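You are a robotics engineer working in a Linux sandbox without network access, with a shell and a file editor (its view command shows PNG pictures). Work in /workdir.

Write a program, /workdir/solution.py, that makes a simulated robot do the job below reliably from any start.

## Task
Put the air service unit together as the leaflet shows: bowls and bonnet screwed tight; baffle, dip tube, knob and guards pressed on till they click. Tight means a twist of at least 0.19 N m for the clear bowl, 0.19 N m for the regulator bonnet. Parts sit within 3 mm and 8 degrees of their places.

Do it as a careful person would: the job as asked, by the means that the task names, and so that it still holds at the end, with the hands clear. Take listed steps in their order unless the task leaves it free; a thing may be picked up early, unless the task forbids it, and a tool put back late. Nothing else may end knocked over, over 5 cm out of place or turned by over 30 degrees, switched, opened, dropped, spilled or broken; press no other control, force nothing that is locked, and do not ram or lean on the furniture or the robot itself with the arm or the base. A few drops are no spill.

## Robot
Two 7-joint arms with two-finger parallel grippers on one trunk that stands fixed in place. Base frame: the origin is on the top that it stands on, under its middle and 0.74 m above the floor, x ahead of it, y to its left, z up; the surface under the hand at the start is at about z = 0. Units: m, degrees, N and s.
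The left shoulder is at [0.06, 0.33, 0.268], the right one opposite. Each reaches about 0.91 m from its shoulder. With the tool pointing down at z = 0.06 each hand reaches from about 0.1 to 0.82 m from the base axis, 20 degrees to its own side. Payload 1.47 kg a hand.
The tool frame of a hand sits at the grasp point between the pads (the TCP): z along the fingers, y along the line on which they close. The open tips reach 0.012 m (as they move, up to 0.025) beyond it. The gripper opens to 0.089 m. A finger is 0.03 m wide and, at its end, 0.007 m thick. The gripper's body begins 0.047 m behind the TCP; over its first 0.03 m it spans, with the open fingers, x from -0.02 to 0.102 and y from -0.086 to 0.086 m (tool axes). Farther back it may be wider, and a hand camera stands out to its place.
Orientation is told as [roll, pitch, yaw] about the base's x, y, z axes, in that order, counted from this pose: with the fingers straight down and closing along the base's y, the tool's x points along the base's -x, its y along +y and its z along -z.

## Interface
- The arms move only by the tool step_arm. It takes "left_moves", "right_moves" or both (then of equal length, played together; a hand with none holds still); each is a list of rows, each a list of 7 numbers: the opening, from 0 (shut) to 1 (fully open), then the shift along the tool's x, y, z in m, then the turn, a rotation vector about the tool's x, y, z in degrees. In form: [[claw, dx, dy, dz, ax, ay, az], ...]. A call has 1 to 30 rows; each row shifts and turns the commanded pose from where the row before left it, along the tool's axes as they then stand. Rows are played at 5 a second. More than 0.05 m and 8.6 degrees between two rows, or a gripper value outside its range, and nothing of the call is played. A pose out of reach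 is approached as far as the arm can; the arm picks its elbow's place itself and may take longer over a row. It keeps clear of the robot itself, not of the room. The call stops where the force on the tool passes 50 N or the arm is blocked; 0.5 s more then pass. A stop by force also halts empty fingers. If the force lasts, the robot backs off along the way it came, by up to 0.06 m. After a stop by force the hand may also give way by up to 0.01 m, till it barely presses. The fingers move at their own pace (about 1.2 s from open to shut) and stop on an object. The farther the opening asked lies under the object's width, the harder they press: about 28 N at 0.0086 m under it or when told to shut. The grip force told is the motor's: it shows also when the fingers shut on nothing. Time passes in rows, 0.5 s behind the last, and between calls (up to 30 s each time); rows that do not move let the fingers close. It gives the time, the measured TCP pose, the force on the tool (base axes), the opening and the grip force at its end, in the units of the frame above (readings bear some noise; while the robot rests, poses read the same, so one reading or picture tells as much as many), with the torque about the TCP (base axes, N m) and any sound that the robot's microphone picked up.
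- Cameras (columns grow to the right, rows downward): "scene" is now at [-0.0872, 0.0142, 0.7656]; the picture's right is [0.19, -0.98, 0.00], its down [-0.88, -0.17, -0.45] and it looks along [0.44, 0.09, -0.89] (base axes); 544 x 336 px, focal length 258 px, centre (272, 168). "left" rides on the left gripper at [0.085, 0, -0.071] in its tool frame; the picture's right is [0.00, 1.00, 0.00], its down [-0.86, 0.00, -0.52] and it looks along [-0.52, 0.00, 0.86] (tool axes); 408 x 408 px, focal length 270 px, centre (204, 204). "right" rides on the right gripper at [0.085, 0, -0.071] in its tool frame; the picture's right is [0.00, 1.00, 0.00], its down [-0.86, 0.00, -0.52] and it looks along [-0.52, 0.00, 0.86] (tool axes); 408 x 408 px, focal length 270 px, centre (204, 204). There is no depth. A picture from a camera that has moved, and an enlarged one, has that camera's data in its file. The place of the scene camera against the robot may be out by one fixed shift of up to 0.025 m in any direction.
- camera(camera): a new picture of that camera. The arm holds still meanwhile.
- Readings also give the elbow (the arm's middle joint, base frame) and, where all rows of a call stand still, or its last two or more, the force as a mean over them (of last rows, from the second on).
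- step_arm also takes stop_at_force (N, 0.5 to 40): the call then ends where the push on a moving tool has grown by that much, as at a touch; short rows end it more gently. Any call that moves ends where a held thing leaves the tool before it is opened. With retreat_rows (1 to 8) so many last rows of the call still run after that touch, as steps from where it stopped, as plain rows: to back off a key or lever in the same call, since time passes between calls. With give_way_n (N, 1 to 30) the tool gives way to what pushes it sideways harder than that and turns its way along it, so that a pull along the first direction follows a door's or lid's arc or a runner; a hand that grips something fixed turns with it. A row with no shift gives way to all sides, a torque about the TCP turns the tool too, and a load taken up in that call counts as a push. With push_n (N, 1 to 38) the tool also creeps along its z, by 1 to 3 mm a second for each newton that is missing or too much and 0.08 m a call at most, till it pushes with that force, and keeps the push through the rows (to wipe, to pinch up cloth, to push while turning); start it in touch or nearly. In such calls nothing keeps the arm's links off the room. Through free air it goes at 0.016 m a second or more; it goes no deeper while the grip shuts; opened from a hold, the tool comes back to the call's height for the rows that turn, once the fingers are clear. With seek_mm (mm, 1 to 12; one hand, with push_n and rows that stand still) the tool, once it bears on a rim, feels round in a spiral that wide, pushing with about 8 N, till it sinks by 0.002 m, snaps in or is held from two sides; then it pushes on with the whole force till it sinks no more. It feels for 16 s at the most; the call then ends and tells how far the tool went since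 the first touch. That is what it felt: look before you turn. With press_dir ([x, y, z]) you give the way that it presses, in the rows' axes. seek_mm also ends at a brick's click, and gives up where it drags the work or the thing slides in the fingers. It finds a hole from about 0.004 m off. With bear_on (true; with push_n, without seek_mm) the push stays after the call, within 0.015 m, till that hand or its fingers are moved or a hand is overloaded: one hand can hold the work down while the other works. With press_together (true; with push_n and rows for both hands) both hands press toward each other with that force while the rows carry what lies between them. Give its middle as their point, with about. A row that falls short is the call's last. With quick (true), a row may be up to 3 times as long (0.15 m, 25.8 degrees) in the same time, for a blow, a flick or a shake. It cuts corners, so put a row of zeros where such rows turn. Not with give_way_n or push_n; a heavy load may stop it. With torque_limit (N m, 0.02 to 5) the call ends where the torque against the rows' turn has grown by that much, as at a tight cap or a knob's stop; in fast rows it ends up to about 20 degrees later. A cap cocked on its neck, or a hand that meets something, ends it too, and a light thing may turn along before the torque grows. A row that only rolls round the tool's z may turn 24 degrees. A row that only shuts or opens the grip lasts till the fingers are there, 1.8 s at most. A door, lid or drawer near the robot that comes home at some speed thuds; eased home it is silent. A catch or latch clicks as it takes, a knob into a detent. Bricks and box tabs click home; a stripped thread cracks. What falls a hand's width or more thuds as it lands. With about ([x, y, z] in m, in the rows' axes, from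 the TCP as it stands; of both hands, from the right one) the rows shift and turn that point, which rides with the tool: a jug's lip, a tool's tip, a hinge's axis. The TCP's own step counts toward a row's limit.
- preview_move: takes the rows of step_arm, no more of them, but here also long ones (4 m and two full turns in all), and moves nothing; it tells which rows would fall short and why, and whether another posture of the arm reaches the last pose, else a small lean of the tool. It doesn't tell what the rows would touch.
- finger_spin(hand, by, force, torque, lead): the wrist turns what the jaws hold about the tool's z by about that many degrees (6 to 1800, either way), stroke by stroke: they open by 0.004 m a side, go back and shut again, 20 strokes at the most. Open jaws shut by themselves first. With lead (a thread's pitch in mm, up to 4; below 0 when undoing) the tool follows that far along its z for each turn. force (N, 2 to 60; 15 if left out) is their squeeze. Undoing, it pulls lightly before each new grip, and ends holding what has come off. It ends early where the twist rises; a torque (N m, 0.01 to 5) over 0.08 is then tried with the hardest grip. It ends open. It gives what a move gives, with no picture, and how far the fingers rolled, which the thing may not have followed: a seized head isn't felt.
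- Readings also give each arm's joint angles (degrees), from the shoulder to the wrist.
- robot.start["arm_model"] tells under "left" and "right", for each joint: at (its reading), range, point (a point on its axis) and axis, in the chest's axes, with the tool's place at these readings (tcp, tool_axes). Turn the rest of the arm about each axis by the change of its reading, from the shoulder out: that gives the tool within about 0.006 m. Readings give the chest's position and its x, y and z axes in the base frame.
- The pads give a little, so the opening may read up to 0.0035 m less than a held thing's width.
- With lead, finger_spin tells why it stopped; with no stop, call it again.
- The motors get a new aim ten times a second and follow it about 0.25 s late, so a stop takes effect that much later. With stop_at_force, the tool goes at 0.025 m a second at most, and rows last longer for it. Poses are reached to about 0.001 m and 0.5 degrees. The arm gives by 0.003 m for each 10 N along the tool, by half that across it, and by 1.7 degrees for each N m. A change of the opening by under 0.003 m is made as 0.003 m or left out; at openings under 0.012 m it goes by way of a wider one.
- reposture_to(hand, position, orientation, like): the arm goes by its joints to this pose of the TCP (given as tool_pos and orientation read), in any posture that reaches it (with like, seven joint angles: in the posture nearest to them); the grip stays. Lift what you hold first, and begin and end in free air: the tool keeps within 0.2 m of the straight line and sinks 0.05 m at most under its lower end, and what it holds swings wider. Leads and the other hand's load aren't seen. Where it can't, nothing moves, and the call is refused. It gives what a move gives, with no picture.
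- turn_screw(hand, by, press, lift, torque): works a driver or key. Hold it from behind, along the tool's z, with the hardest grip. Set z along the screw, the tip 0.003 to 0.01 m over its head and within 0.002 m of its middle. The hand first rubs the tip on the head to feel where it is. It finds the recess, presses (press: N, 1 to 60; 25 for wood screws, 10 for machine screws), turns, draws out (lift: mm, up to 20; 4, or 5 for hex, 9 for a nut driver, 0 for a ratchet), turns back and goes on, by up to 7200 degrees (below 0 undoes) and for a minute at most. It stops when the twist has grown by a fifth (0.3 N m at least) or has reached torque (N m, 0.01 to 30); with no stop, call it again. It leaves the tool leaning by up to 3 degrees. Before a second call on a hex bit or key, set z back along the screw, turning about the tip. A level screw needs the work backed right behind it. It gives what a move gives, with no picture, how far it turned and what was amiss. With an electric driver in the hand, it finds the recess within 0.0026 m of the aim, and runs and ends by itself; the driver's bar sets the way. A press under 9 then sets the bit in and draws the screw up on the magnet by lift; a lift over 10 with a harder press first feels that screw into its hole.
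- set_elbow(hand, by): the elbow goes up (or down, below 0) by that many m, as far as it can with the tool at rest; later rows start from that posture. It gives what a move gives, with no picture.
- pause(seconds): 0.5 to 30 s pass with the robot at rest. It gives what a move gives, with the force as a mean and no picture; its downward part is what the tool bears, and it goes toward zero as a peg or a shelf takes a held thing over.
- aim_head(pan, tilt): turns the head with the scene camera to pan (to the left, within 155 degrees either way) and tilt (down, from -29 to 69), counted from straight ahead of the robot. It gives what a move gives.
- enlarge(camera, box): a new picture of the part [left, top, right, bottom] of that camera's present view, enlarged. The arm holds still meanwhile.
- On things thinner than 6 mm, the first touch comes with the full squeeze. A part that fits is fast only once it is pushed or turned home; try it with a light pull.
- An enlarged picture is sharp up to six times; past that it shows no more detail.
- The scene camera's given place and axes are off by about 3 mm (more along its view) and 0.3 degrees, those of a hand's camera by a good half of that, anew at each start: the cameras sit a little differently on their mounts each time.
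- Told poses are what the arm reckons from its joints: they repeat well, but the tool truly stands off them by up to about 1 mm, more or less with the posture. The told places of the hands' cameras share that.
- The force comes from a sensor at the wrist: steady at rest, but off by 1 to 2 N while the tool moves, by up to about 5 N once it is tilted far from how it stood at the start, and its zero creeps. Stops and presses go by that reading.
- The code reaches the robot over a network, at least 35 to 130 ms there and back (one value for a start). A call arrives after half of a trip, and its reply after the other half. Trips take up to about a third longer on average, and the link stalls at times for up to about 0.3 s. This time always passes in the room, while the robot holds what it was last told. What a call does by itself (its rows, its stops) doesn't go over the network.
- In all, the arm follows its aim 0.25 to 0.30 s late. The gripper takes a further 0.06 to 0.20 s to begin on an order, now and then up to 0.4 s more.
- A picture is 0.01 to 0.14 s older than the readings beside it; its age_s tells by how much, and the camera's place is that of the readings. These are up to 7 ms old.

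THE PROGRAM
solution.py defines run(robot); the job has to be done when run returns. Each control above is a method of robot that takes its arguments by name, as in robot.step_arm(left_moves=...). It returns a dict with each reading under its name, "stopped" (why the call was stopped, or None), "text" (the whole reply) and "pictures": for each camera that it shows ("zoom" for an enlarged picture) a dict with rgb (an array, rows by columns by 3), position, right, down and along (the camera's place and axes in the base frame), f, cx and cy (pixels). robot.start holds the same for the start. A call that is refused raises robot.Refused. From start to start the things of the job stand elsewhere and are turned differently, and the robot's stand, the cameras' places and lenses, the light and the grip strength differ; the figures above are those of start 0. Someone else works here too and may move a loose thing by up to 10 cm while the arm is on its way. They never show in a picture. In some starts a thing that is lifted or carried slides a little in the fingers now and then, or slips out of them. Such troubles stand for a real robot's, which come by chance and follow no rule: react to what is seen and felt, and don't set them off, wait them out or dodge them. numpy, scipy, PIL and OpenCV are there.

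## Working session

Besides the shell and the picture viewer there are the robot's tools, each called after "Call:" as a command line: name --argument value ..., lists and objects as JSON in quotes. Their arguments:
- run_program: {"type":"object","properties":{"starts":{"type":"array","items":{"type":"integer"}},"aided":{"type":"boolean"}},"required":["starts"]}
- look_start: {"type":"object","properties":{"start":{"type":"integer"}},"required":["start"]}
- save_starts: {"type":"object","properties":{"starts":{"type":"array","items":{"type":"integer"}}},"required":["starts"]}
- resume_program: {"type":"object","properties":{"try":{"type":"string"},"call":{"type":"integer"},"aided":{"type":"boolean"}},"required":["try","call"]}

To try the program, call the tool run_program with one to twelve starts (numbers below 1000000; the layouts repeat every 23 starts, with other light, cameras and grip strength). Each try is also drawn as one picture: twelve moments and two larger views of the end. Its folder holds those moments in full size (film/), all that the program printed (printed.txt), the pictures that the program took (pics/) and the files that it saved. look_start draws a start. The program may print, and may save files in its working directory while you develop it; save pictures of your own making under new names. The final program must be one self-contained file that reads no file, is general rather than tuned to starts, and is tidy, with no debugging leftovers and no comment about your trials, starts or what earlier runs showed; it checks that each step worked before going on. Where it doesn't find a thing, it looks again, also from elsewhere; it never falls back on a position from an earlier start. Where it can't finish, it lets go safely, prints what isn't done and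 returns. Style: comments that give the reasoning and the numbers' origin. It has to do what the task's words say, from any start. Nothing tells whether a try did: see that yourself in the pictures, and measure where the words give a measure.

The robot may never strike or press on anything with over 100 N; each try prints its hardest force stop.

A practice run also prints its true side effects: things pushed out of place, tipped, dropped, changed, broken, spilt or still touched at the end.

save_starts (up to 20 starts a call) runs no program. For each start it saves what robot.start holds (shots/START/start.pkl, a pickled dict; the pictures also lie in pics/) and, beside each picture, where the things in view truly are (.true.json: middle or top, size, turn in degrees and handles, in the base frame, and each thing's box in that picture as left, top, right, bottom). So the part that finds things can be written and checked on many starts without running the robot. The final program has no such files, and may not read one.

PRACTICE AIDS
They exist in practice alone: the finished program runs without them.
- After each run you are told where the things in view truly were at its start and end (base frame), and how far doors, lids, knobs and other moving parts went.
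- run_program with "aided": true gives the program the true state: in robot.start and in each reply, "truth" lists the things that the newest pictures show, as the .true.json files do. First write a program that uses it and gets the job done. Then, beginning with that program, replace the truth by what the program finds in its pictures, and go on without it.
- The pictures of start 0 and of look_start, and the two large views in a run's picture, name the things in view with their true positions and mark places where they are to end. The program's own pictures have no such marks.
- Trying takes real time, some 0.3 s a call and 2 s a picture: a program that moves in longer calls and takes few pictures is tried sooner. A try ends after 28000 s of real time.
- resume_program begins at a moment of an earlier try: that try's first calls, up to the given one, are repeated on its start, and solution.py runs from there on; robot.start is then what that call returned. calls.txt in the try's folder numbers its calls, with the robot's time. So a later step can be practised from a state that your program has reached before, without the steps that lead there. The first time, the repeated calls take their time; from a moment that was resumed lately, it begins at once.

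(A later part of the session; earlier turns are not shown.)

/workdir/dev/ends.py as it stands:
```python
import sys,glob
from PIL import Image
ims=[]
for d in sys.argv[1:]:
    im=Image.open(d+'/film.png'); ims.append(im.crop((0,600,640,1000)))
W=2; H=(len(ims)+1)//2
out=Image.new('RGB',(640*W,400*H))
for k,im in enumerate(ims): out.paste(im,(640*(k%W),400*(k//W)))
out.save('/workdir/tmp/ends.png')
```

View /workdir/tmp/last.png

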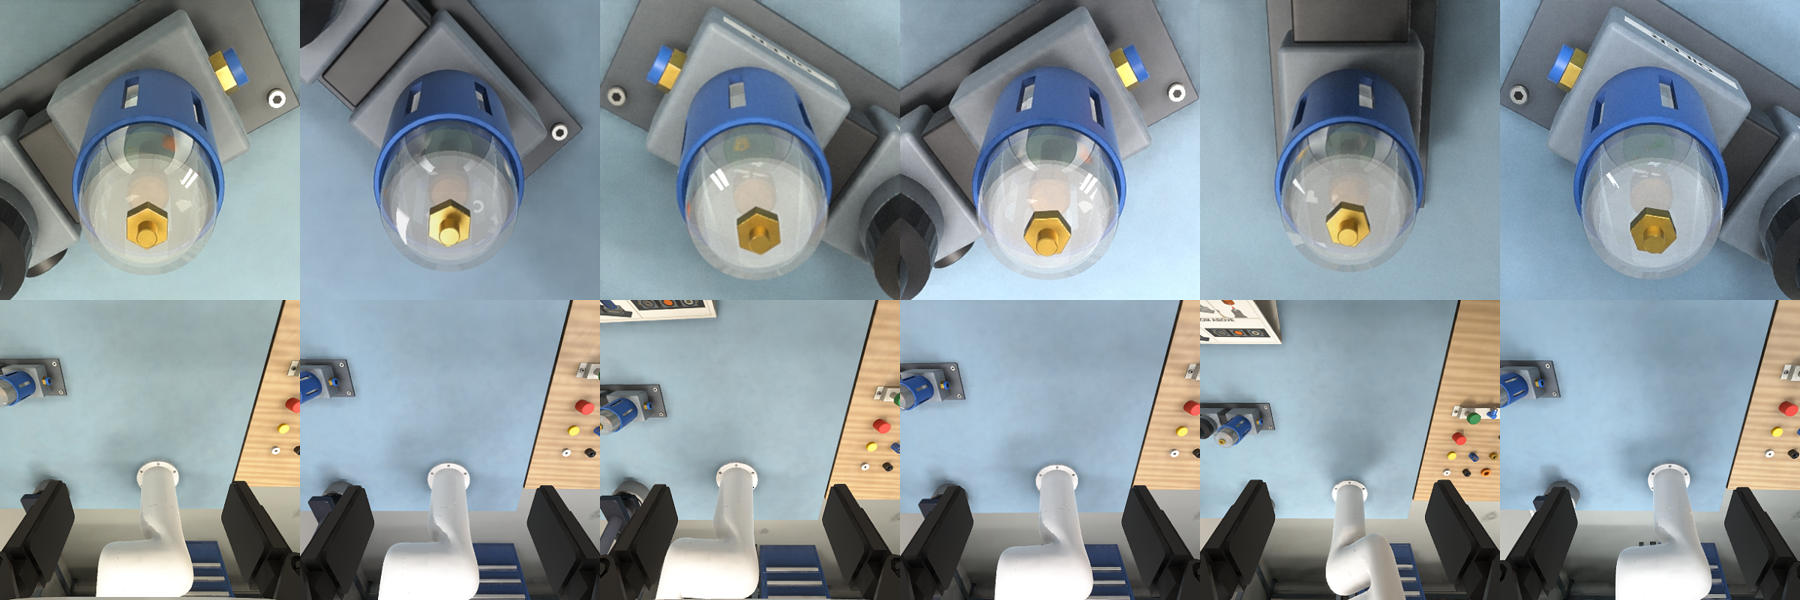

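Call:
run_program --starts '[312,313,314,315,316,317,318,319,320,321,322]' --aided false

```text
start 312: the program ran to its end; ended at 1394 s after 785 calls; force stops 0; side effects: none; picture: runs/050_start312/film.png
truly, at the start (base frame, m): swirl ring middle [0.437, 0.176, 0.005], turned 128.0 degrees; filter element middle [0.387, 0.338, 0.017], turned -38.0 degrees; regulator diaphragm middle [0.246, 0.148, 0.01], turned -76.0 degrees; main spring middle [0.442, -0.014, 0.018], turned 43.0 degrees; spring button middle [0.342, -0.052, 0.006], turned 81.0 degrees; filter baffle middle [0.477, 0.296, 0.009], turned -10.0 degrees; clear bowl middle [0.343, 0.544, 0.022], turned -2.0 degrees; bowl guard middle [0.59, 0.532, 0.026], turned -121.0 degrees; clear bowl middle [0.223, 0.007, 0.022], turned 29.0 degrees; bowl guard middle [0.301, 0.421, 0.026], turned 77.0 degrees; regulator bonnet middle [0.523, -0.22, 0.021], turned 178.0 degrees; regulator knob middle [0.347, -0.277, 0.011], turned 85.0 degrees; dip tube middle [0.215, -0.125, 0.009], turned -137.0 degrees; leaflet middle [0.627, 0.14, 0.133], turned -90.0 degrees
truly, at the end (base frame, m): clear bowl middle [0.348, 0.228, 0.106], turned -121.0 degrees; bowl guard middle [0.348, 0.052, 0.088], turned 104.0 degrees; clear bowl middle [0.348, 0.052, 0.106], turned -51.0 degrees; bowl guard middle [0.348, 0.228, 0.088], turned 75.0 degrees; regulator bonnet middle [0.348, 0.14, 0.11], turned -3.0 degrees; regulator knob middle [0.348, 0.14, 0.145], turned 84.0 degrees; dip tube middle [0.348, 0.052, 0.096], turned 48.0 degrees
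filter element: things are not where they seemed to be
poppet: the poppet slipped out of the fingers
bowl: the bowl has slid in the fingers
The unit is put together.

start 313: the program ran to its end; ended at 1495 s after 860 calls; force stops 0; side effects: none; picture: runs/050_start313/film.png
truly, at the start (base frame, m): swirl ring middle [0.08, 0.202, 0.005], turned -178.0 degrees; filter element middle [0.264, 0.384, 0.017], turned 124.0 degrees; brass poppet middle [0.423, -0.174, 0.009], turned 177.0 degrees; regulator diaphragm middle [0.233, -0.324, 0.01], turned -15.0 degrees; main spring middle [0.317, -0.337, 0.018], turned -2.0 degrees; spring button middle [0.316, -0.415, 0.006], turned -161.0 degrees; filter baffle middle [0.265, 0.091, 0.009], turned -6.0 degrees; clear bowl middle [0.149, -0.159, 0.022], turned -22.0 degrees; bowl guard middle [0.392, -0.009, 0.026], turned -83.0 degrees; clear bowl middle [0.145, -0.047, 0.022], turned 123.0 degrees; bowl guard middle [0.435, 0.237, 0.026], turned 172.0 degrees; regulator bonnet middle [0.32, -0.561, 0.021], turned 157.0 degrees; regulator knob middle [-0.005, -0.198, 0.011], turned -67.0 degrees; dip tube middle [0.414, -0.114, 0.009], turned 63.0 degrees; leaflet middle [0.577, -0.11, 0.133], turned -90.0 degrees
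truly, at the end (base frame, m): 
filter element: the filter element slipped out of the fingers
knob: the left arm finds no clear way
The unit is put together.

start 314: the program ran to its end; ended at 1231 s after 728 calls; force stops 0; side effects: none; picture: runs/050_start314/film.png
truly, at the start (base frame, m): swirl ring middle [0.181, 0.19, 0.005], turned -27.0 degrees; filter element middle [0.442, 0.157, 0.017], turned -119.0 degrees; poppet spring middle [0.425, -0.078, 0.008], turned -100.0 degrees; brass poppet middle [0.264, 0.024, 0.009], turned 146.0 degrees; regulator diaphragm middle [0.173, -0.274, 0.01], turned -27.0 degrees; main spring middle [0.41, -0.339, 0.018], turned 63.0 degrees; spring button middle [0.222, 0.074, 0.006], turned -54.0 degrees; filter baffle middle [0.412, 0.23, 0.009], turned 149.0 degrees; clear bowl middle [0.242, 0.278, 0.022], turned 26.0 degrees; bowl guard middle [0.449, 0.359, 0.026], turned 102.0 degrees; clear bowl middle [0.458, 0.05, 0.022], turned -51.0 degrees; bowl guard middle [0.443, 0.493, 0.026], turned -138.0 degrees; regulator bonnet middle [0.565, -0.308, 0.021], turned 68.0 degrees; regulator knob middle [0.291, -0.418, 0.011], turned -96.0 degrees; dip tube middle [0.302, -0.176, 0.009], turned -106.0 degrees; leaflet middle [0.627, 0.04, 0.133], turned -90.0 degrees
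truly, at the end (base frame, m): filter baffle middle [0.348, 0.128, 0.119], turned 119.0 degrees; clear bowl middle [0.348, 0.128, 0.106], turned 52.0 degrees; bowl guard middle [0.348, -0.048, 0.088], turned -148.0 degrees; clear bowl middle [0.348, -0.048, 0.106], turned -130.0 degrees; bowl guard middle [0.348, 0.128, 0.088], turned -89.0 degrees; regulator bonnet middle [0.348, 0.04, 0.11], turned -53.0 degrees; regulator knob middle [0.348, 0.04, 0.145], turned 39.0 degrees; dip tube middle [0.348, -0.048, 0.096], turned 134.0 degrees
The unit is put together.

start 315: the program ran to its end; ended at 1545 s after 905 calls; force stops 1, the hardest at 50 N; side effects: none; picture: runs/050_start315/film.png
truly, at the start (base frame, m): swirl ring middle [0.407, 0.045, 0.005], turned 98.0 degrees; filter element middle [0.351, 0.469, 0.017], turned 67.0 degrees; poppet spring middle [0.45, -0.351, 0.008], turned -35.0 degrees; brass poppet middle [0.49, -0.255, 0.009], turned 25.0 degrees; regulator diaphragm middle [0.097, 0.095, 0.01], turned -86.0 degrees; main spring middle [0.235, -0.188, 0.018], turned -81.0 degrees; filter baffle middle [0.369, 0.207, 0.009], turned -10.0 degrees; clear bowl middle [0.194, 0.149, 0.022], turned -62.0 degrees; bowl guard middle [0.023, 0.178, 0.026], turned -124.0 degrees; clear bowl middle [0.414, -0.042, 0.022], turned -134.0 degrees; bowl guard middle [0.239, 0.265, 0.026], turned -73.0 degrees; regulator bonnet middle [0.224, -0.032, 0.021], turned 61.0 degrees; regulator knob middle [0.204, -0.27, 0.011], turned -36.0 degrees; dip tube middle [0.426, 0.152, 0.009], turned 176.0 degrees; leaflet middle [0.577, 0.09, 0.133], turned -90.0 degrees
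truly, at the end (base frame, m): filter baffle middle [0.298, 0.178, 0.119], turned -8.0 degrees; clear bowl middle [0.298, 0.002, 0.106], turned 156.0 degrees; bowl guard middle [0.298, 0.178, 0.088], turned -154.0 degrees; clear bowl middle [0.298, 0.178, 0.106], turned -163.0 degrees; bowl guard middle [0.298, 0.002, 0.088], turned -11.0 degrees; regulator bonnet middle [0.298, 0.09, 0.11], turned -78.0 degrees; regulator knob middle [0.298, 0.09, 0.145], turned -43.0 degrees; dip tube middle [0.298, 0.002, 0.096], turned -43.0 degrees
baffle: the baffle slipped out of the fingers
bonnet: the bonnet slipped out of the fingers
bowl: the bowl has slid in the fingers
The unit is put together.

start 316: the program ran to its end; ended at 1315 s after 774 calls; force stops 0; side effects: none; picture: runs/050_start316/film.png
truly, at the start (base frame, m): swirl ring middle [0.389, 0.299, 0.005], turned 77.0 degrees; filter element middle [0.213, 0.297, 0.017], turned 171.0 degrees; poppet spring middle [0.312, -0.205, 0.008], turned -129.0 degrees; brass poppet middle [0.243, -0.315, 0.009], turned -8.0 degrees; regulator diaphragm middle [0.24, 0.066, 0.01], turned -2.0 degrees; main spring middle [0.467, -0.108, 0.018], turned -81.0 degrees; spring button middle [0.421, -0.097, 0.006], turned 72.0 degrees; filter baffle middle [0.5, 0.348, 0.009], turned -35.0 degrees; clear bowl middle [0.234, -0.022, 0.022], turned 132.0 degrees; bowl guard middle [0.397, 0.437, 0.026], turned 128.0 degrees; clear bowl middle [0.18, -0.25, 0.022], turned -159.0 degrees; bowl guard middle [0.427, 0.219, 0.026], turned -108.0 degrees; regulator bonnet middle [0.534, -0.222, 0.021], turned 137.0 degrees; regulator knob middle [0.339, -0.322, 0.011], turned 110.0 degrees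; dip tube middle [0.412, 0.079, 0.009], turned 79.0 degrees; leaflet middle [0.617, 0.097, 0.133], turned -88.0 degrees
truly, at the end (base frame, m): filter baffle middle [0.348, 0.128, 0.119], turned -80.0 degrees; clear bowl middle [0.348, 0.128, 0.106], turned 124.0 degrees; bowl guard middle [0.348, 0.128, 0.088], turned -165.0 degrees; clear bowl middle [0.348, -0.048, 0.106], turned 91.0 degrees; bowl guard middle [0.348, -0.048, 0.088], turned 60.0 degrees; regulator bonnet middle [0.348, 0.04, 0.11], turned -52.0 degrees; regulator knob middle [0.348, 0.04, 0.145], turned 110.0 degrees; dip tube middle [0.348, -0.048, 0.096], turned -133.0 degrees
filter element: things are not where they seemed to be
dip tube: the dip tube slipped out of the fingers
The unit is put together.

start 317: the program ran to its end; ended at 1375 s after 773 calls; force stops 0; side effects: none; picture: runs/050_start317/film.png
truly, at the start (base frame, m): swirl ring middle [0.065, 0.091, 0.005], turned -4.0 degrees; filter element middle [0.463, 0.451, 0.017], turned -109.0 degrees; regulator diaphragm middle [0.434, 0.088, 0.01], turned -45.0 degrees; main spring middle [0.438, -0.319, 0.018], turned 111.0 degrees; spring button middle [0.172, -0.245, 0.006], turned -60.0 degrees; filter baffle middle [0.142, 0.262, 0.009], turned 32.0 degrees; clear bowl middle [0.36, 0.099, 0.022], turned 91.0 degrees; bowl guard middle [0.422, 0.288, 0.026], turned -177.0 degrees; clear bowl middle [0.444, -0.19, 0.022], turned -73.0 degrees; bowl guard middle [0.219, 0.379, 0.026], turned -3.0 degrees; regulator bonnet middle [0.254, -0.29, 0.021], turned 6.0 degrees; regulator knob middle [0.369, -0.031, 0.011], turned 2.0 degrees; dip tube middle [0.431, -0.073, 0.009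], turned -64.0 degrees; leaflet middle [0.577, 0.09, 0.133], turned -90.0 degrees
truly, at the end (base frame, m): filter baffle middle [0.298, 0.178, 0.119], turned -31.0 degrees; clear bowl middle [0.298, 0.002, 0.106], turned -155.0 degrees; bowl guard middle [0.298, 0.178, 0.088], turned -61.0 degrees; clear bowl middle [0.298, 0.178, 0.106], turned -174.0 degrees; bowl guard middle [0.298, 0.002, 0.088], turned 106.0 degrees; regulator bonnet middle [0.298, 0.09, 0.11], turned 52.0 degrees; regulator knob middle [0.298, 0.09, 0.145], turned 3.0 degrees; dip tube middle [0.298, 0.002, 0.096], turned 136.0 degrees
dip tube: things are not where they seemed to be
The unit is put together.

start 318: the program ran to its end; ended at 1209 s after 709 calls; force stops 0; side effects: none; picture: runs/050_start318/film.png
truly, at the start (base frame, m): swirl ring middle [0.293, 0.278, 0.005], turned -40.0 degrees; filter element middle [0.42, 0.5, 0.017], turned -28.0 degrees; poppet spring middle [0.376, -0.275, 0.008], turned 45.0 degrees; brass poppet middle [0.464, -0.296, 0.009], turned 169.0 degrees; regulator diaphragm middle [0.456, 0.1, 0.01], turned -48.0 degrees; main spring middle [0.489, -0.075, 0.018], turned -40.0 degrees; spring button middle [0.238, -0.009, 0.006], turned -91.0 degrees; filter baffle middle [0.153, 0.044, 0.009], turned 64.0 degrees; clear bowl middle [0.418, 0.357, 0.022], turned 106.0 degrees; bowl guard middle [0.16, 0.252, 0.026], turned 149.0 degrees; clear bowl middle [0.252, -0.289, 0.022], turned -38.0 degrees; bowl guard middle [0.428, 0.186, 0.026], turned -44.0 degrees; regulator bonnet middle [0.546, -0.376, 0.021], turned -161.0 degrees; regulator knob middle [0.573, -0.267, 0.011], turned -116.0 degrees;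 dip tube middle [0.263, -0.397, 0.009], turned -141.0 degrees; leaflet middle [0.627, 0.04, 0.133], turned -90.0 degrees
truly, at the end (base frame, m): filter baffle middle [0.348, 0.128, 0.119], turned 79.0 degrees; clear bowl middle [0.348, 0.128, 0.106], turned -158.0 degrees; bowl guard middle [0.348, -0.048, 0.088], turned 89.0 degrees; clear bowl middle [0.348, -0.048, 0.106], turned 66.0 degrees; bowl guard middle [0.348, 0.128, 0.088], turned -104.0 degrees; regulator bonnet middle [0.348, 0.04, 0.11], turned -56.0 degrees; regulator knob middle [0.348, 0.04, 0.145], turned -102.0 degrees; dip tube middle [0.348, -0.048, 0.096], turned -16.0 degrees
guard: things are not where they seemed to be
The unit is put together.

start 319: the program ran to its end; ended at 1299 s after 779 calls; force stops 0; side effects: none; picture: runs/050_start319/film.png
truly, at the start (base frame, m): swirl ring middle [0.137, 0.178, 0.005], turned 143.0 degrees; filter element middle [0.319, 0.492, 0.017], turned -42.0 degrees; brass poppet middle [0.348, -0.263, 0.009], turned -63.0 degrees; main spring middle [0.188, -0.356, 0.018], turned 38.0 degrees; spring button middle [0.196, -0.046, 0.006], turned -37.0 degrees; filter baffle middle [0.238, 0.235, 0.009], turned 2.0 degrees; clear bowl middle [0.396, -0.125, 0.022], turned -155.0 degrees; bowl guard middle [0.433, 0.416, 0.026], turned -10.0 degrees; clear bowl middle [0.248, -0.232, 0.022], turned -38.0 degrees; bowl guard middle [0.164, 0.067, 0.026], turned 15.0 degrees; regulator bonnet middle [0.359, -0.377, 0.021], turned -83.0 degrees; regulator knob middle [0.413, -0.277, 0.011], turned 10.0 degrees; dip tube middle [0.417, 0.001, 0.009], turned 98.0 degrees; leaflet middle [0.577, -0.01, 0.133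], turned -90.0 degrees
truly, at the end (base frame, m): 
main spring: things are not where they seemed to be
The unit is put together.

start 320: the program ran to its end; ended at 1167 s after 687 calls; force stops 0; side effects: none; picture: runs/050_start320/film.png
truly, at the start (base frame, m): swirl ring middle [0.449, 0.152, 0.005], turned -179.0 degrees; filter element middle [0.364, 0.237, 0.017], turned -42.0 degrees; poppet spring middle [0.428, -0.092, 0.008], turned -100.0 degrees; brass poppet middle [0.472, 0.027, 0.009], turned -118.0 degrees; regulator diaphragm middle [0.265, -0.197, 0.01], turned 114.0 degrees; main spring middle [0.188, -0.116, 0.018], turned -107.0 degrees; spring button middle [0.32, -0.342, 0.006], turned -104.0 degrees; filter baffle middle [0.421, 0.23, 0.009], turned 54.0 degrees; clear bowl middle [0.204, 0.394, 0.022], turned 80.0 degrees; bowl guard middle [0.507, 0.469, 0.026], turned 64.0 degrees; clear bowl middle [0.489, -0.251, 0.022], turned 68.0 degrees; bowl guard middle [0.256, 0.248, 0.026], turned -65.0 degrees; regulator bonnet middle [0.414, -0.387, 0.021], turned 105.0 degrees; regulator knob middle [0.309, -0.282, 0.011], turned 159.0 degrees; dip tube middle [0.252, 0.012, 0.009], turned 129.0 degrees; leaflet middle [0.612, 0.068, 0.133], turned -93.0 degrees
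truly, at the end (base frame, m): 
The unit is put together.

start 321: the program ran to its end; ended at 1418 s after 822 calls; force stops 0; side effects: none; picture: runs/050_start321/film.png
truly, at the start (base frame, m): swirl ring middle [0.366, 0.327, 0.005], turned 167.0 degrees; filter element middle [0.206, 0.221, 0.017], turned 72.0 degrees; poppet spring middle [0.275, -0.04, 0.008], turned 115.0 degrees; regulator diaphragm middle [0.185, -0.044, 0.01], turned -19.0 degrees; main spring middle [0.212, -0.348, 0.018], turned 82.0 degrees; spring button middle [0.288, -0.165, 0.006], turned 4.0 degrees; filter baffle middle [0.101, 0.225, 0.009], turned 135.0 degrees; bowl guard middle [0.523, 0.38, 0.026], turned -165.0 degrees; clear bowl middle [0.449, 0.12, 0.022], turned -114.0 degrees; bowl guard middle [0.284, 0.146, 0.026], turned 20.0 degrees; regulator bonnet middle [0.384, -0.225, 0.021], turned 94.0 degrees; regulator knob middle [0.474, -0.177, 0.011], turned 39.0 degrees; dip tube middle [0.455, -0.26, 0.009], turned -88.0 degrees; leaflet middle [0.619, 0.019, 0.133], turned -90.0 degrees
truly, at the end (base frame, m): filter baffle middle [0.348, 0.128, 0.119], turned 120.0 degrees; clear bowl middle [0.348, -0.048, 0.106], turned -139.0 degrees; bowl guard middle [0.348, 0.128, 0.088], turned -166.0 degrees; clear bowl middle [0.348, 0.128, 0.106], turned -53.0 degrees; bowl guard middle [0.348, -0.048, 0.088], turned -107.0 degrees; regulator bonnet middle [0.348, 0.04, 0.11], turned -46.0 degrees; regulator knob middle [0.348, 0.04, 0.145], turned 99.0 degrees; dip tube middle [0.348, -0.048, 0.096], turned -51.0 degrees
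dip tube: things are not where they seemed to be
diaphragm: things are not where they seemed to be
The unit is put together.

start 322: the program ran to its end; ended at 1356 s after 793 calls; force stops 0; side effects: none; picture: runs/050_start322/film.png
truly, at the start (base frame, m): swirl ring middle [0.287, 0.38, 0.005], turned 99.0 degrees; filter element middle [0.205, 0.468, 0.017], turned 115.0 degrees; poppet spring middle [0.278, 0.201, 0.008], turned -73.0 degrees; regulator diaphragm middle [0.434, -0.113, 0.01], turned 49.0 degrees; main spring middle [0.255, -0.09, 0.018], turned 69.0 degrees; spring button middle [0.274, 0.043, 0.006], turned -44.0 degrees; filter baffle middle [0.365, 0.392, 0.009], turned 163.0 degrees; clear bowl middle [0.235, 0.109, 0.022], turned -171.0 degrees; bowl guard middle [0.394, 0.493, 0.026], turned -119.0 degrees; clear bowl middle [0.101, 0.158, 0.022], turned 54.0 degrees; bowl guard middle [0.237, 0.297, 0.026], turned -9.0 degrees; regulator bonnet middle [0.582, -0.138, 0.021], turned -88.0 degrees; regulator knob middle [0.094, -0.085, 0.011], turned -171.0 degrees; dip tube middle [0.462, 0.136, 0.009], turned 97.0 degrees; leaflet middle [0.61, 0.165, 0.133], turned -90.0 degrees
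truly, at the end (base frame, m): 
bowl: things are not where they seemed to be
guard: the guard did not click
The unit is put together.
```

```bash
cd /workdir; python3 dev/ends.py runs/050_start313 runs/050_start319 runs/050_start320 runs/050_start322; awk '{print $4,$5,$6,$7,$8,$9,$10}' runs/050_start315/calls.txt | sort | uniq -c | sort -rn | head -20; grep -n -iE 'force|stop' runs/050_start315/calls.txt | head; cat runs/050_start315/printed.txt; ls runs/050_start315/film; ls runs/050_start315/pics | wc -l
```

```text
    329 step_arm      
    261 reposture_to      
    248 enlarge      
     49 camera      
     12 pause      
      6 finger_spin      
baffle: the baffle slipped out of the fingers
bonnet: the bonnet slipped out of the fingers
bowl: the bowl has slid in the fingers
The unit is put together.
00_0s.png
01_45s.png
02_77s.png
03_129s.png
04_206s.png
05_322s.png
06_448s.png
07_624s.png
08_798s.png
09_984s.png
10_1252s.png
11_1545s.png
600
```

View /workdir/tmp/ends.png

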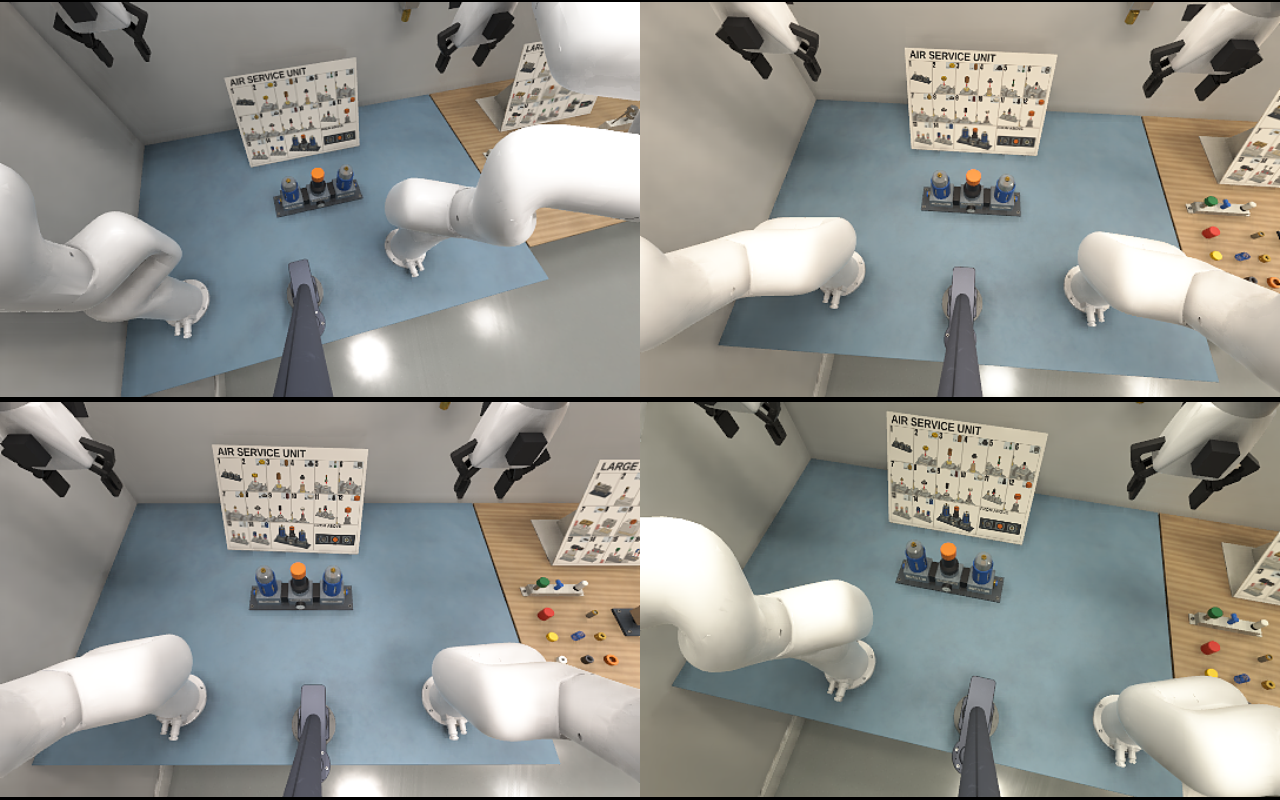

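View /workdir/runs/050_start315/film.png

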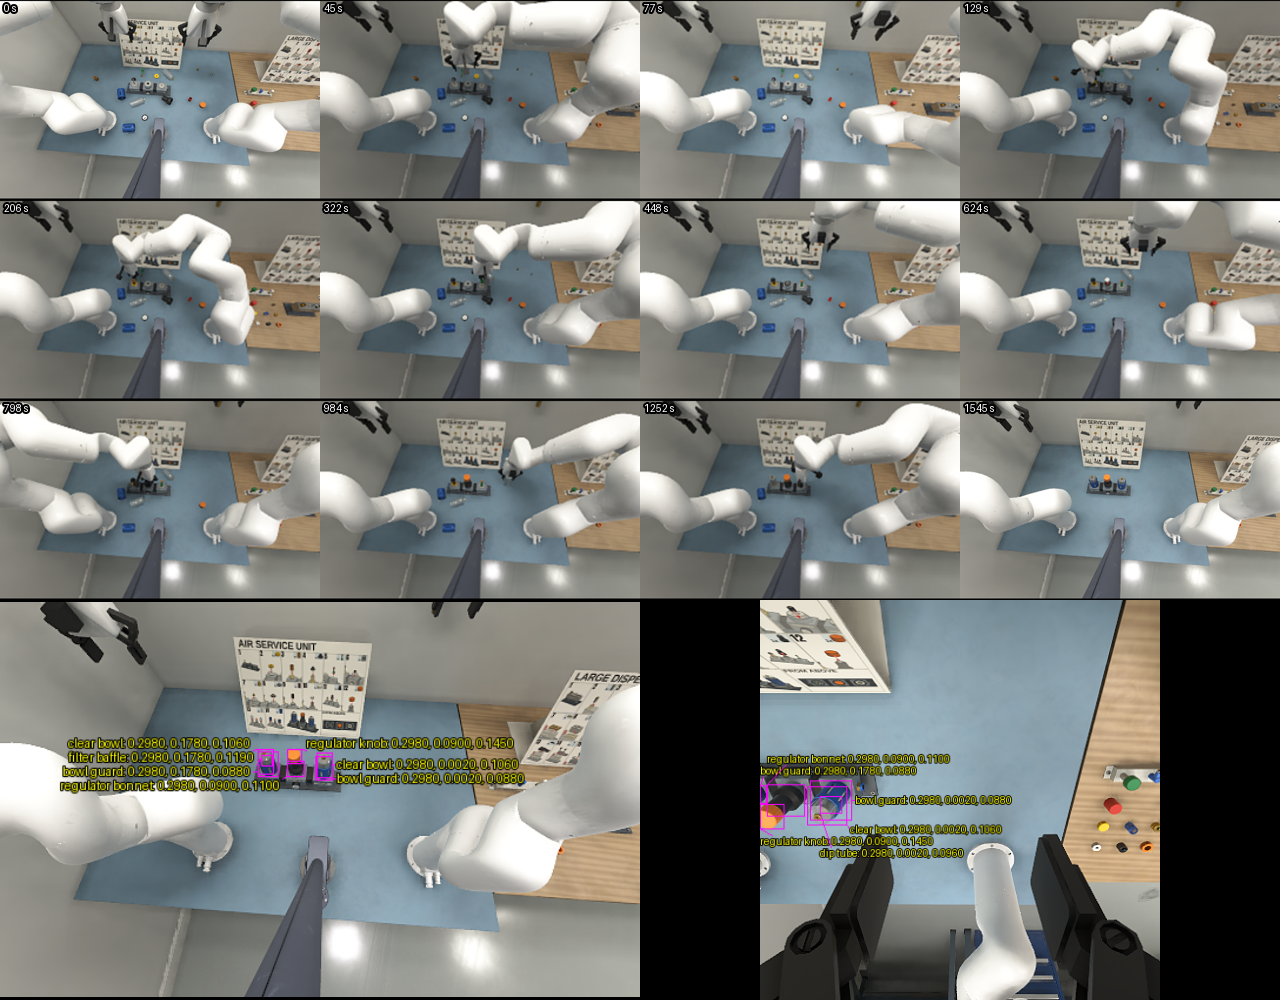

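```bash
cd /workdir; grep -n -B6 -A6 finger_spin runs/050_start315/calls.txt | awk -F'[-:]' '{print $2}' | tr '\n' ';'; echo; for d in runs/049_start* runs/050_start* runs/045_start* runs/046_start*; do echo -n "$d: "; grep -c finger_spin $d/calls.txt; done | awk '$2!=3'; cat dev/log.py; grep -n "class Link" -A60 src/50_arm.py
```

```text
551 724.4 s step_arm;552 725.8 s step_arm;553 726.0 s enlarge;554 727.0 s reposture_to;555 728.4 s step_arm;556 733.0 s step_arm;557 797.7 s finger_spin;558 822.0 s finger_spin;559 824.2 s step_arm;560 825.6 s step_arm;561 825.7 s enlarge;562 827.5 s step_arm;563 829.7 s reposture_to;564 831.2 s reposture_to;;682 1007.9 s step_arm;683 1009.3 s step_arm;684 1009.3 s enlarge;685 1010.4 s reposture_to;686 1011.8 s step_arm;687 1017.4 s step_arm;688 1082.9 s finger_spin;689 1107.2 s finger_spin;690 1109.6 s step_arm;691 1111.0 s step_arm;692 1111.1 s enlarge;693 1113.8 s step_arm;694 1118.5 s reposture_to;695 1120.0 s reposture_to;;736 1178.2 s step_arm;737 1180.2 s step_arm;738 1181.5 s step_arm;739 1181.6 s enlarge;740 1183.0 s step_arm;741 1187.4 s step_arm;742 1251.5 s finger_spin;743 1277.4 s finger_spin;744 1279.4 s step_arm;745 1281.0 s step_arm;746 1281.0 s enlarge;747 1285.8 s reposture_to;748 1287.1 s reposture_to;749 1289.1 s reposture_to;
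runs/049_start300: 4
runs/049_start302: 4
runs/049_start303: 5
runs/049_start305: 4
runs/049_start306: 4
runs/049_start307: 5
runs/049_start309: 5
runs/049_start310: 6
runs/049_start311: 4
runs/050_start312: 5
runs/050_start313: 4
runs/050_start314: 5
runs/050_start315: 6
runs/050_start316: 4
runs/050_start317: 5
runs/050_start318: 5
runs/050_start319: 4
runs/050_start321: 4
runs/050_start322: 5
runs/045_start20: 4
runs/045_start207: 4
runs/045_start209: 5
runs/045_start211: 5
runs/045_start43: 4
runs/046_start215: 4
runs/046_start217: 4
runs/046_start218: 4
runs/046_start220: 4
runs/046_start221: 4
runs/046_start222: 5
runs/046_start223: 5
import pickle, time
def _fmt(a):
    if isinstance(a, (np.ndarray, list, tuple)):
        try: return str(np.round(np.array(a, float), 4 if np.abs(np.array(a, float)).max() < 1.01 else 2).tolist())
        except Exception: return str(a)
    if isinstance(a, (float, np.floating)): return '%.4f' % a
    return str(a)
_CALLS = [0]; _FIT = [None]
_binit = Bench.__init__
def _binit2(self, robot): _binit(self, robot); _FIT[0] = self
Bench.__init__ = _binit2
def log(*a):
    with open('log.txt', 'a') as f: _print('#%d' % _CALLS[0], ' '.join(_fmt(x) for x in a), file=f)
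_call = Link.call
def _counted(self, control, **k):
    _CALLS[0] += 1
    before = self.reply.get(str(k.get('hand')) + '_joint angles')
    try: r = _call(self, control, **k)
    except Trouble as t:
        _CALLS[0] -= 1; log('REFUSED', t, _fmt(k.get('position')), _fmt(k.get('orientation')), _fmt(k.get('like'))); raise
    ex = [l for l in r['text'].split('\n') if not l.startswith(('left_', 'right_', 'chest', 'head', 'clock', 'left joints allow', 'right joints allow')) and 'cx and cy' not in l]
    if control not in ('camera', 'enlarge') and (ex or r['stopped']):
        s = k.get('hand') or ('left' if 'left_moves' in k else 'right')
        log('   ~', control, r['clock'], r[s + '_tool_pos'], 'F', r[s + '_force'], 'gap', r[s + '_finger_gap'], (r['stopped'] or '').replace('the force on the tool changed by as much as was asked','FORCE').replace('the commanded pose now','cmd').replace('; cmd lies on the row\'s line, as far along as the tool got','').replace('stopped in row','row')[:230], [e[:330] for e in ex if e != r['stopped']])
    if control == 'reposture_to':
        with open('moves.txt', 'a') as f: _print(_CALLS[0], k['hand'], r['clock'], _fmt(before), _fmt(k['like']), _fmt(r[k['hand'] + '_joint angles']), r['stopped'], file=f)
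    if control in ('reposture_to', 'step_arm', 'finger_spin') and _FIT[0] and _FIT[0].room:
        h = _FIT[0].hands[(k.get('hand') or ('left' if 'left_moves' in k else 'right')) == 'right']
        c, radii, _, _ = h.chain.balls(h.posture); g = distance_to(h.room.solids(), c[0, 7:], 0.15) - radii[7:]
        if g.min() < 0.025: log('NEAR', control, h.side, g.argmin() + 7, g.min(), h.posture)
    if 'leant' in r['text']: print('LEANT', [l for l in r['text'].split('\n') if 'leant' in l])
    return r
Link.call = _counted
_LINK = [None]
_init = Link.__init__
def _init2(self, robot):
    _init(self, robot); _LINK[0] = self
Link.__init__ = _init2
def truth(part):
    tr = _LINK[0].reply.get('truth')
    if tr:
        for t in (tr['things'] if isinstance(tr, dict) else tr):
            if np.linalg.norm(np.array(t['centre'][:2]) - part.base[:2]) < 0.03 and part.kind.name.split()[-1] in t['name']: log('   TRUE', t['name'], np.array(t['centre']) * 1000, np.array(t['foot_top_z']) * 1000, t['tilt'], t['yaw'])
def keep(picture, part, hand):
    from PIL import Image
    Image.fromarray(picture.rgb).save('k%03d.jpg' % _CALLS[0], quality=92)
def save_state(f):
    if not hasattr(f, 'room') or f.room is None: return
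    pickle.dump(dict(origin=f.room.origin, axes=f.room.axes, leaflet=f.room.leaflet, hands=[dict(fix=h.fix, stations=h.stations, parked=h.parked, aim=h.aim, stows=h.stows, pick=h.pick and dict(lean=h.pick.lean, lean_down=h.pick.lean_down), opening=h.opening, camera=h.camera, lens=(h.lens.f, h.lens.middle, h.lens.size), chain=h.chain.__dict__) for h in f.hands],
        parts=[dict(kind=p.kind.name, base=p.base, axis=p.axis, fitted=p.fitted, slid=p.slid, marks=p.marks and p.marks.__dict__, hand=p.hand and p.hand.side, grip=p.grip and p.grip.__dict__) for p in f.room.parts]), open('state%03d.pkl' % _CALLS[0], 'wb'))
def load_state(robot, path, start):
    first = pickle.load(open('/workdir/shots/%d/start.pkl' % start, 'rb')); s = pickle.load(open('/workdir/runs/' + path + '.pkl', 'rb'))
    now = robot.start
    class R: start = first
    f = Fitter(R); f.link.robot = robot; f.link.reply = {**first, **now}
    _CALLS[0] = int(path.split('state')[-1])
    f.room = Room(s['origin'], s['axes']); f.room.leaflet = s.get('leaflet', (np.array([0.17, 0.02, 0]), np.eye(3))); f.planner = Planner(f.room, f.hands)
    for h, d in zip(f.hands, s['hands']):
        h.room, h.fix, h.stations, h.parked, h.aim, h.opening = f.room, d['fix'], d['stations'], d['parked'], d['aim'], d['opening']
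    for h, d in zip(f.hands, s['hands']):
        h.stows = d.get('stows'); h.pick = Pick.__new__(Pick); h.pick.__dict__.update(d.get('pick') or dict(lean=0, lean_down=d.get('lean_down')))
    K = {k.name: k for k in globals().values() if isinstance(k, Kind)}
    for d in s['parts']:
        p = Part(K[d['kind']]); p.base, p.axis, p.fitted, p.slid = d['base'], d['axis'], d['fitted'], d.get('slid', False)
        if d.get('marks'): p.marks = GripMarks.__new__(GripMarks); p.marks.__dict__ = d['marks']
        if d['hand']: p.hand = f.hands[d['hand'] == 'right']; p.hand.part = p; p.grip = Grip(**d['grip'])
        f.room.parts.append(p)
    return f
def show(r):
    log('TEXT', [l for l in r['text'].split('\n') if not l.startswith(('left_', 'right_', 'chest', 'head', 'left joints allow', 'right joints allow'))], [k for k in r if not k.startswith(('left_', 'right_'))])
def true_in_hand(hand):
    tr = _LINK[0].reply.get('truth'); part = hand.part
    if not tr: return ''
    pos, ax = hand.pose; mid = pos + ax @ (part.grip.base + part.grip.axis * part.shape.height / 2)
    ts = [t for t in (tr['things'] if isinstance(tr, dict) else tr) if _isa(t, part.kind) and norm(np.array(t['centre']) - mid) < 0.04]
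    if not ts: return 'TRUE?'
    t = min(ts, key=lambda t: norm(np.array(t['centre']) - mid))
    return 'TRUE %s tilt %s/%.0f' % (_fmt(((np.array(t['centre']) - mid) @ ax * 1000).round(1) + 0.0), t['tilt'], angle(ax @ part.grip.axis, Z))
def keep_blob(picture, blob, free, mat, hand):
    pickle.dump(dict(told=dict(position=picture.eye, right=picture.axes[:, 0], down=picture.axes[:, 1], along=picture.axes[:, 2], f=picture.f, cx=picture.middle[0], cy=picture.middle[1], rgb=picture.rgb),
        blob=np.packbits(blob), free=np.packbits(free), mat=np.packbits(mat), boxes=[s.__dict__ for s in hand.fingers()], truth=_LINK[0].reply.get('truth')), open('b%03d.pkl' % _CALLS[0], 'wb'))
def _things():
    tr = _LINK[0].reply.get('truth')
    return [] if not tr else tr['things'] if isinstance(tr, dict) else tr
def _isa(t, kind): return TRUE_NAMES.get(t['name']) == kind.name
TRUE_NAMES={'swirl ring':'swirl ring','filter element':'filter element','filter baffle':'baffle','dip tube':'dip tube','poppet spring':'poppet spring','brass poppet':'poppet','regulator diaphragm':'diaphragm','main spring':'main spring','spring button':'spring button','regulator bonnet':'bonnet','regulator knob':'knob','clear bowl':'bowl','bowl guard':'guard'}
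def true_at(step, seat):
    return ' '.join('TRUE %s z%s tilt %s' % (_fmt((np.array(t['centre'][:2]) - seat[:2]) * 1000 + 1e-9), _fmt(np.array(t['foot_top_z']) * 1000), t['tilt']) for t in _things() if _isa(t, step.kind) and norm(np.array(t['centre'][:2]) - seat[:2]) < 0.04)
def keep_seat(picture, step, seat, hand):
    pickle.dump(dict(told=dict(position=picture.eye, right=picture.axes[:, 0], down=picture.axes[:, 1], along=picture.axes[:, 2], f=picture.f, cx=picture.middle[0], cy=picture.middle[1], rgb=picture.rgb),
        step=STEPS.index(step), seat=seat, boxes=[s.__dict__ for s in hand.fingers()], true=true_at(step, seat)), open('s%03d.pkl' % _CALLS[0], 'wb'))
_print = print
def print(*a, **k):
    if not _CALLS[0]: return _print(*a, **k)
    log('!!', *a); _print('#%d' % _CALLS[0], *a, flush=True)
def steps(f, which):
    for s in which: f.complete(s)
    for h in f.hands: f.park(h)
_run = run
def run(robot):
    try: _run(robot)
    except Exception as e:
        import traceback; log(traceback.format_exc()); print('ENDED BY', repr(e))
448:class Link:
449-    """The robot's controls, with the newest reply and the sounds heard so far."""
450-
451-    def __init__(self, robot):
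452-        self.robot, self.reply, self.sounds = robot, robot.start, []
453-
454-    def call(self, control, **arguments):
455-        try:
456-            reply = getattr(self.robot, control)(**arguments)
457-        except self.robot.Refused as refusal:
458-            raise Trouble(f"{control} was refused: {refusal}") from None
459-        self.reply = {**self.reply, **reply}
460-        if reply.get("heard"):
461-            self.sounds.append(str(reply["heard"]))
462-        return reply
463-
464-    def clicked(self, since):
465-        return any("snap" in sound or "click" in sound for sound in self.sounds[since:])
466-
467-    def picture(self, camera, box=None):
468-        if box is None:
469-            return Picture(self.call("camera", camera=camera)["pictures"][camera])
470-        return Picture(self.call("enlarge", camera=camera, box=box)["pictures"]["zoom"])
471-
472-
```

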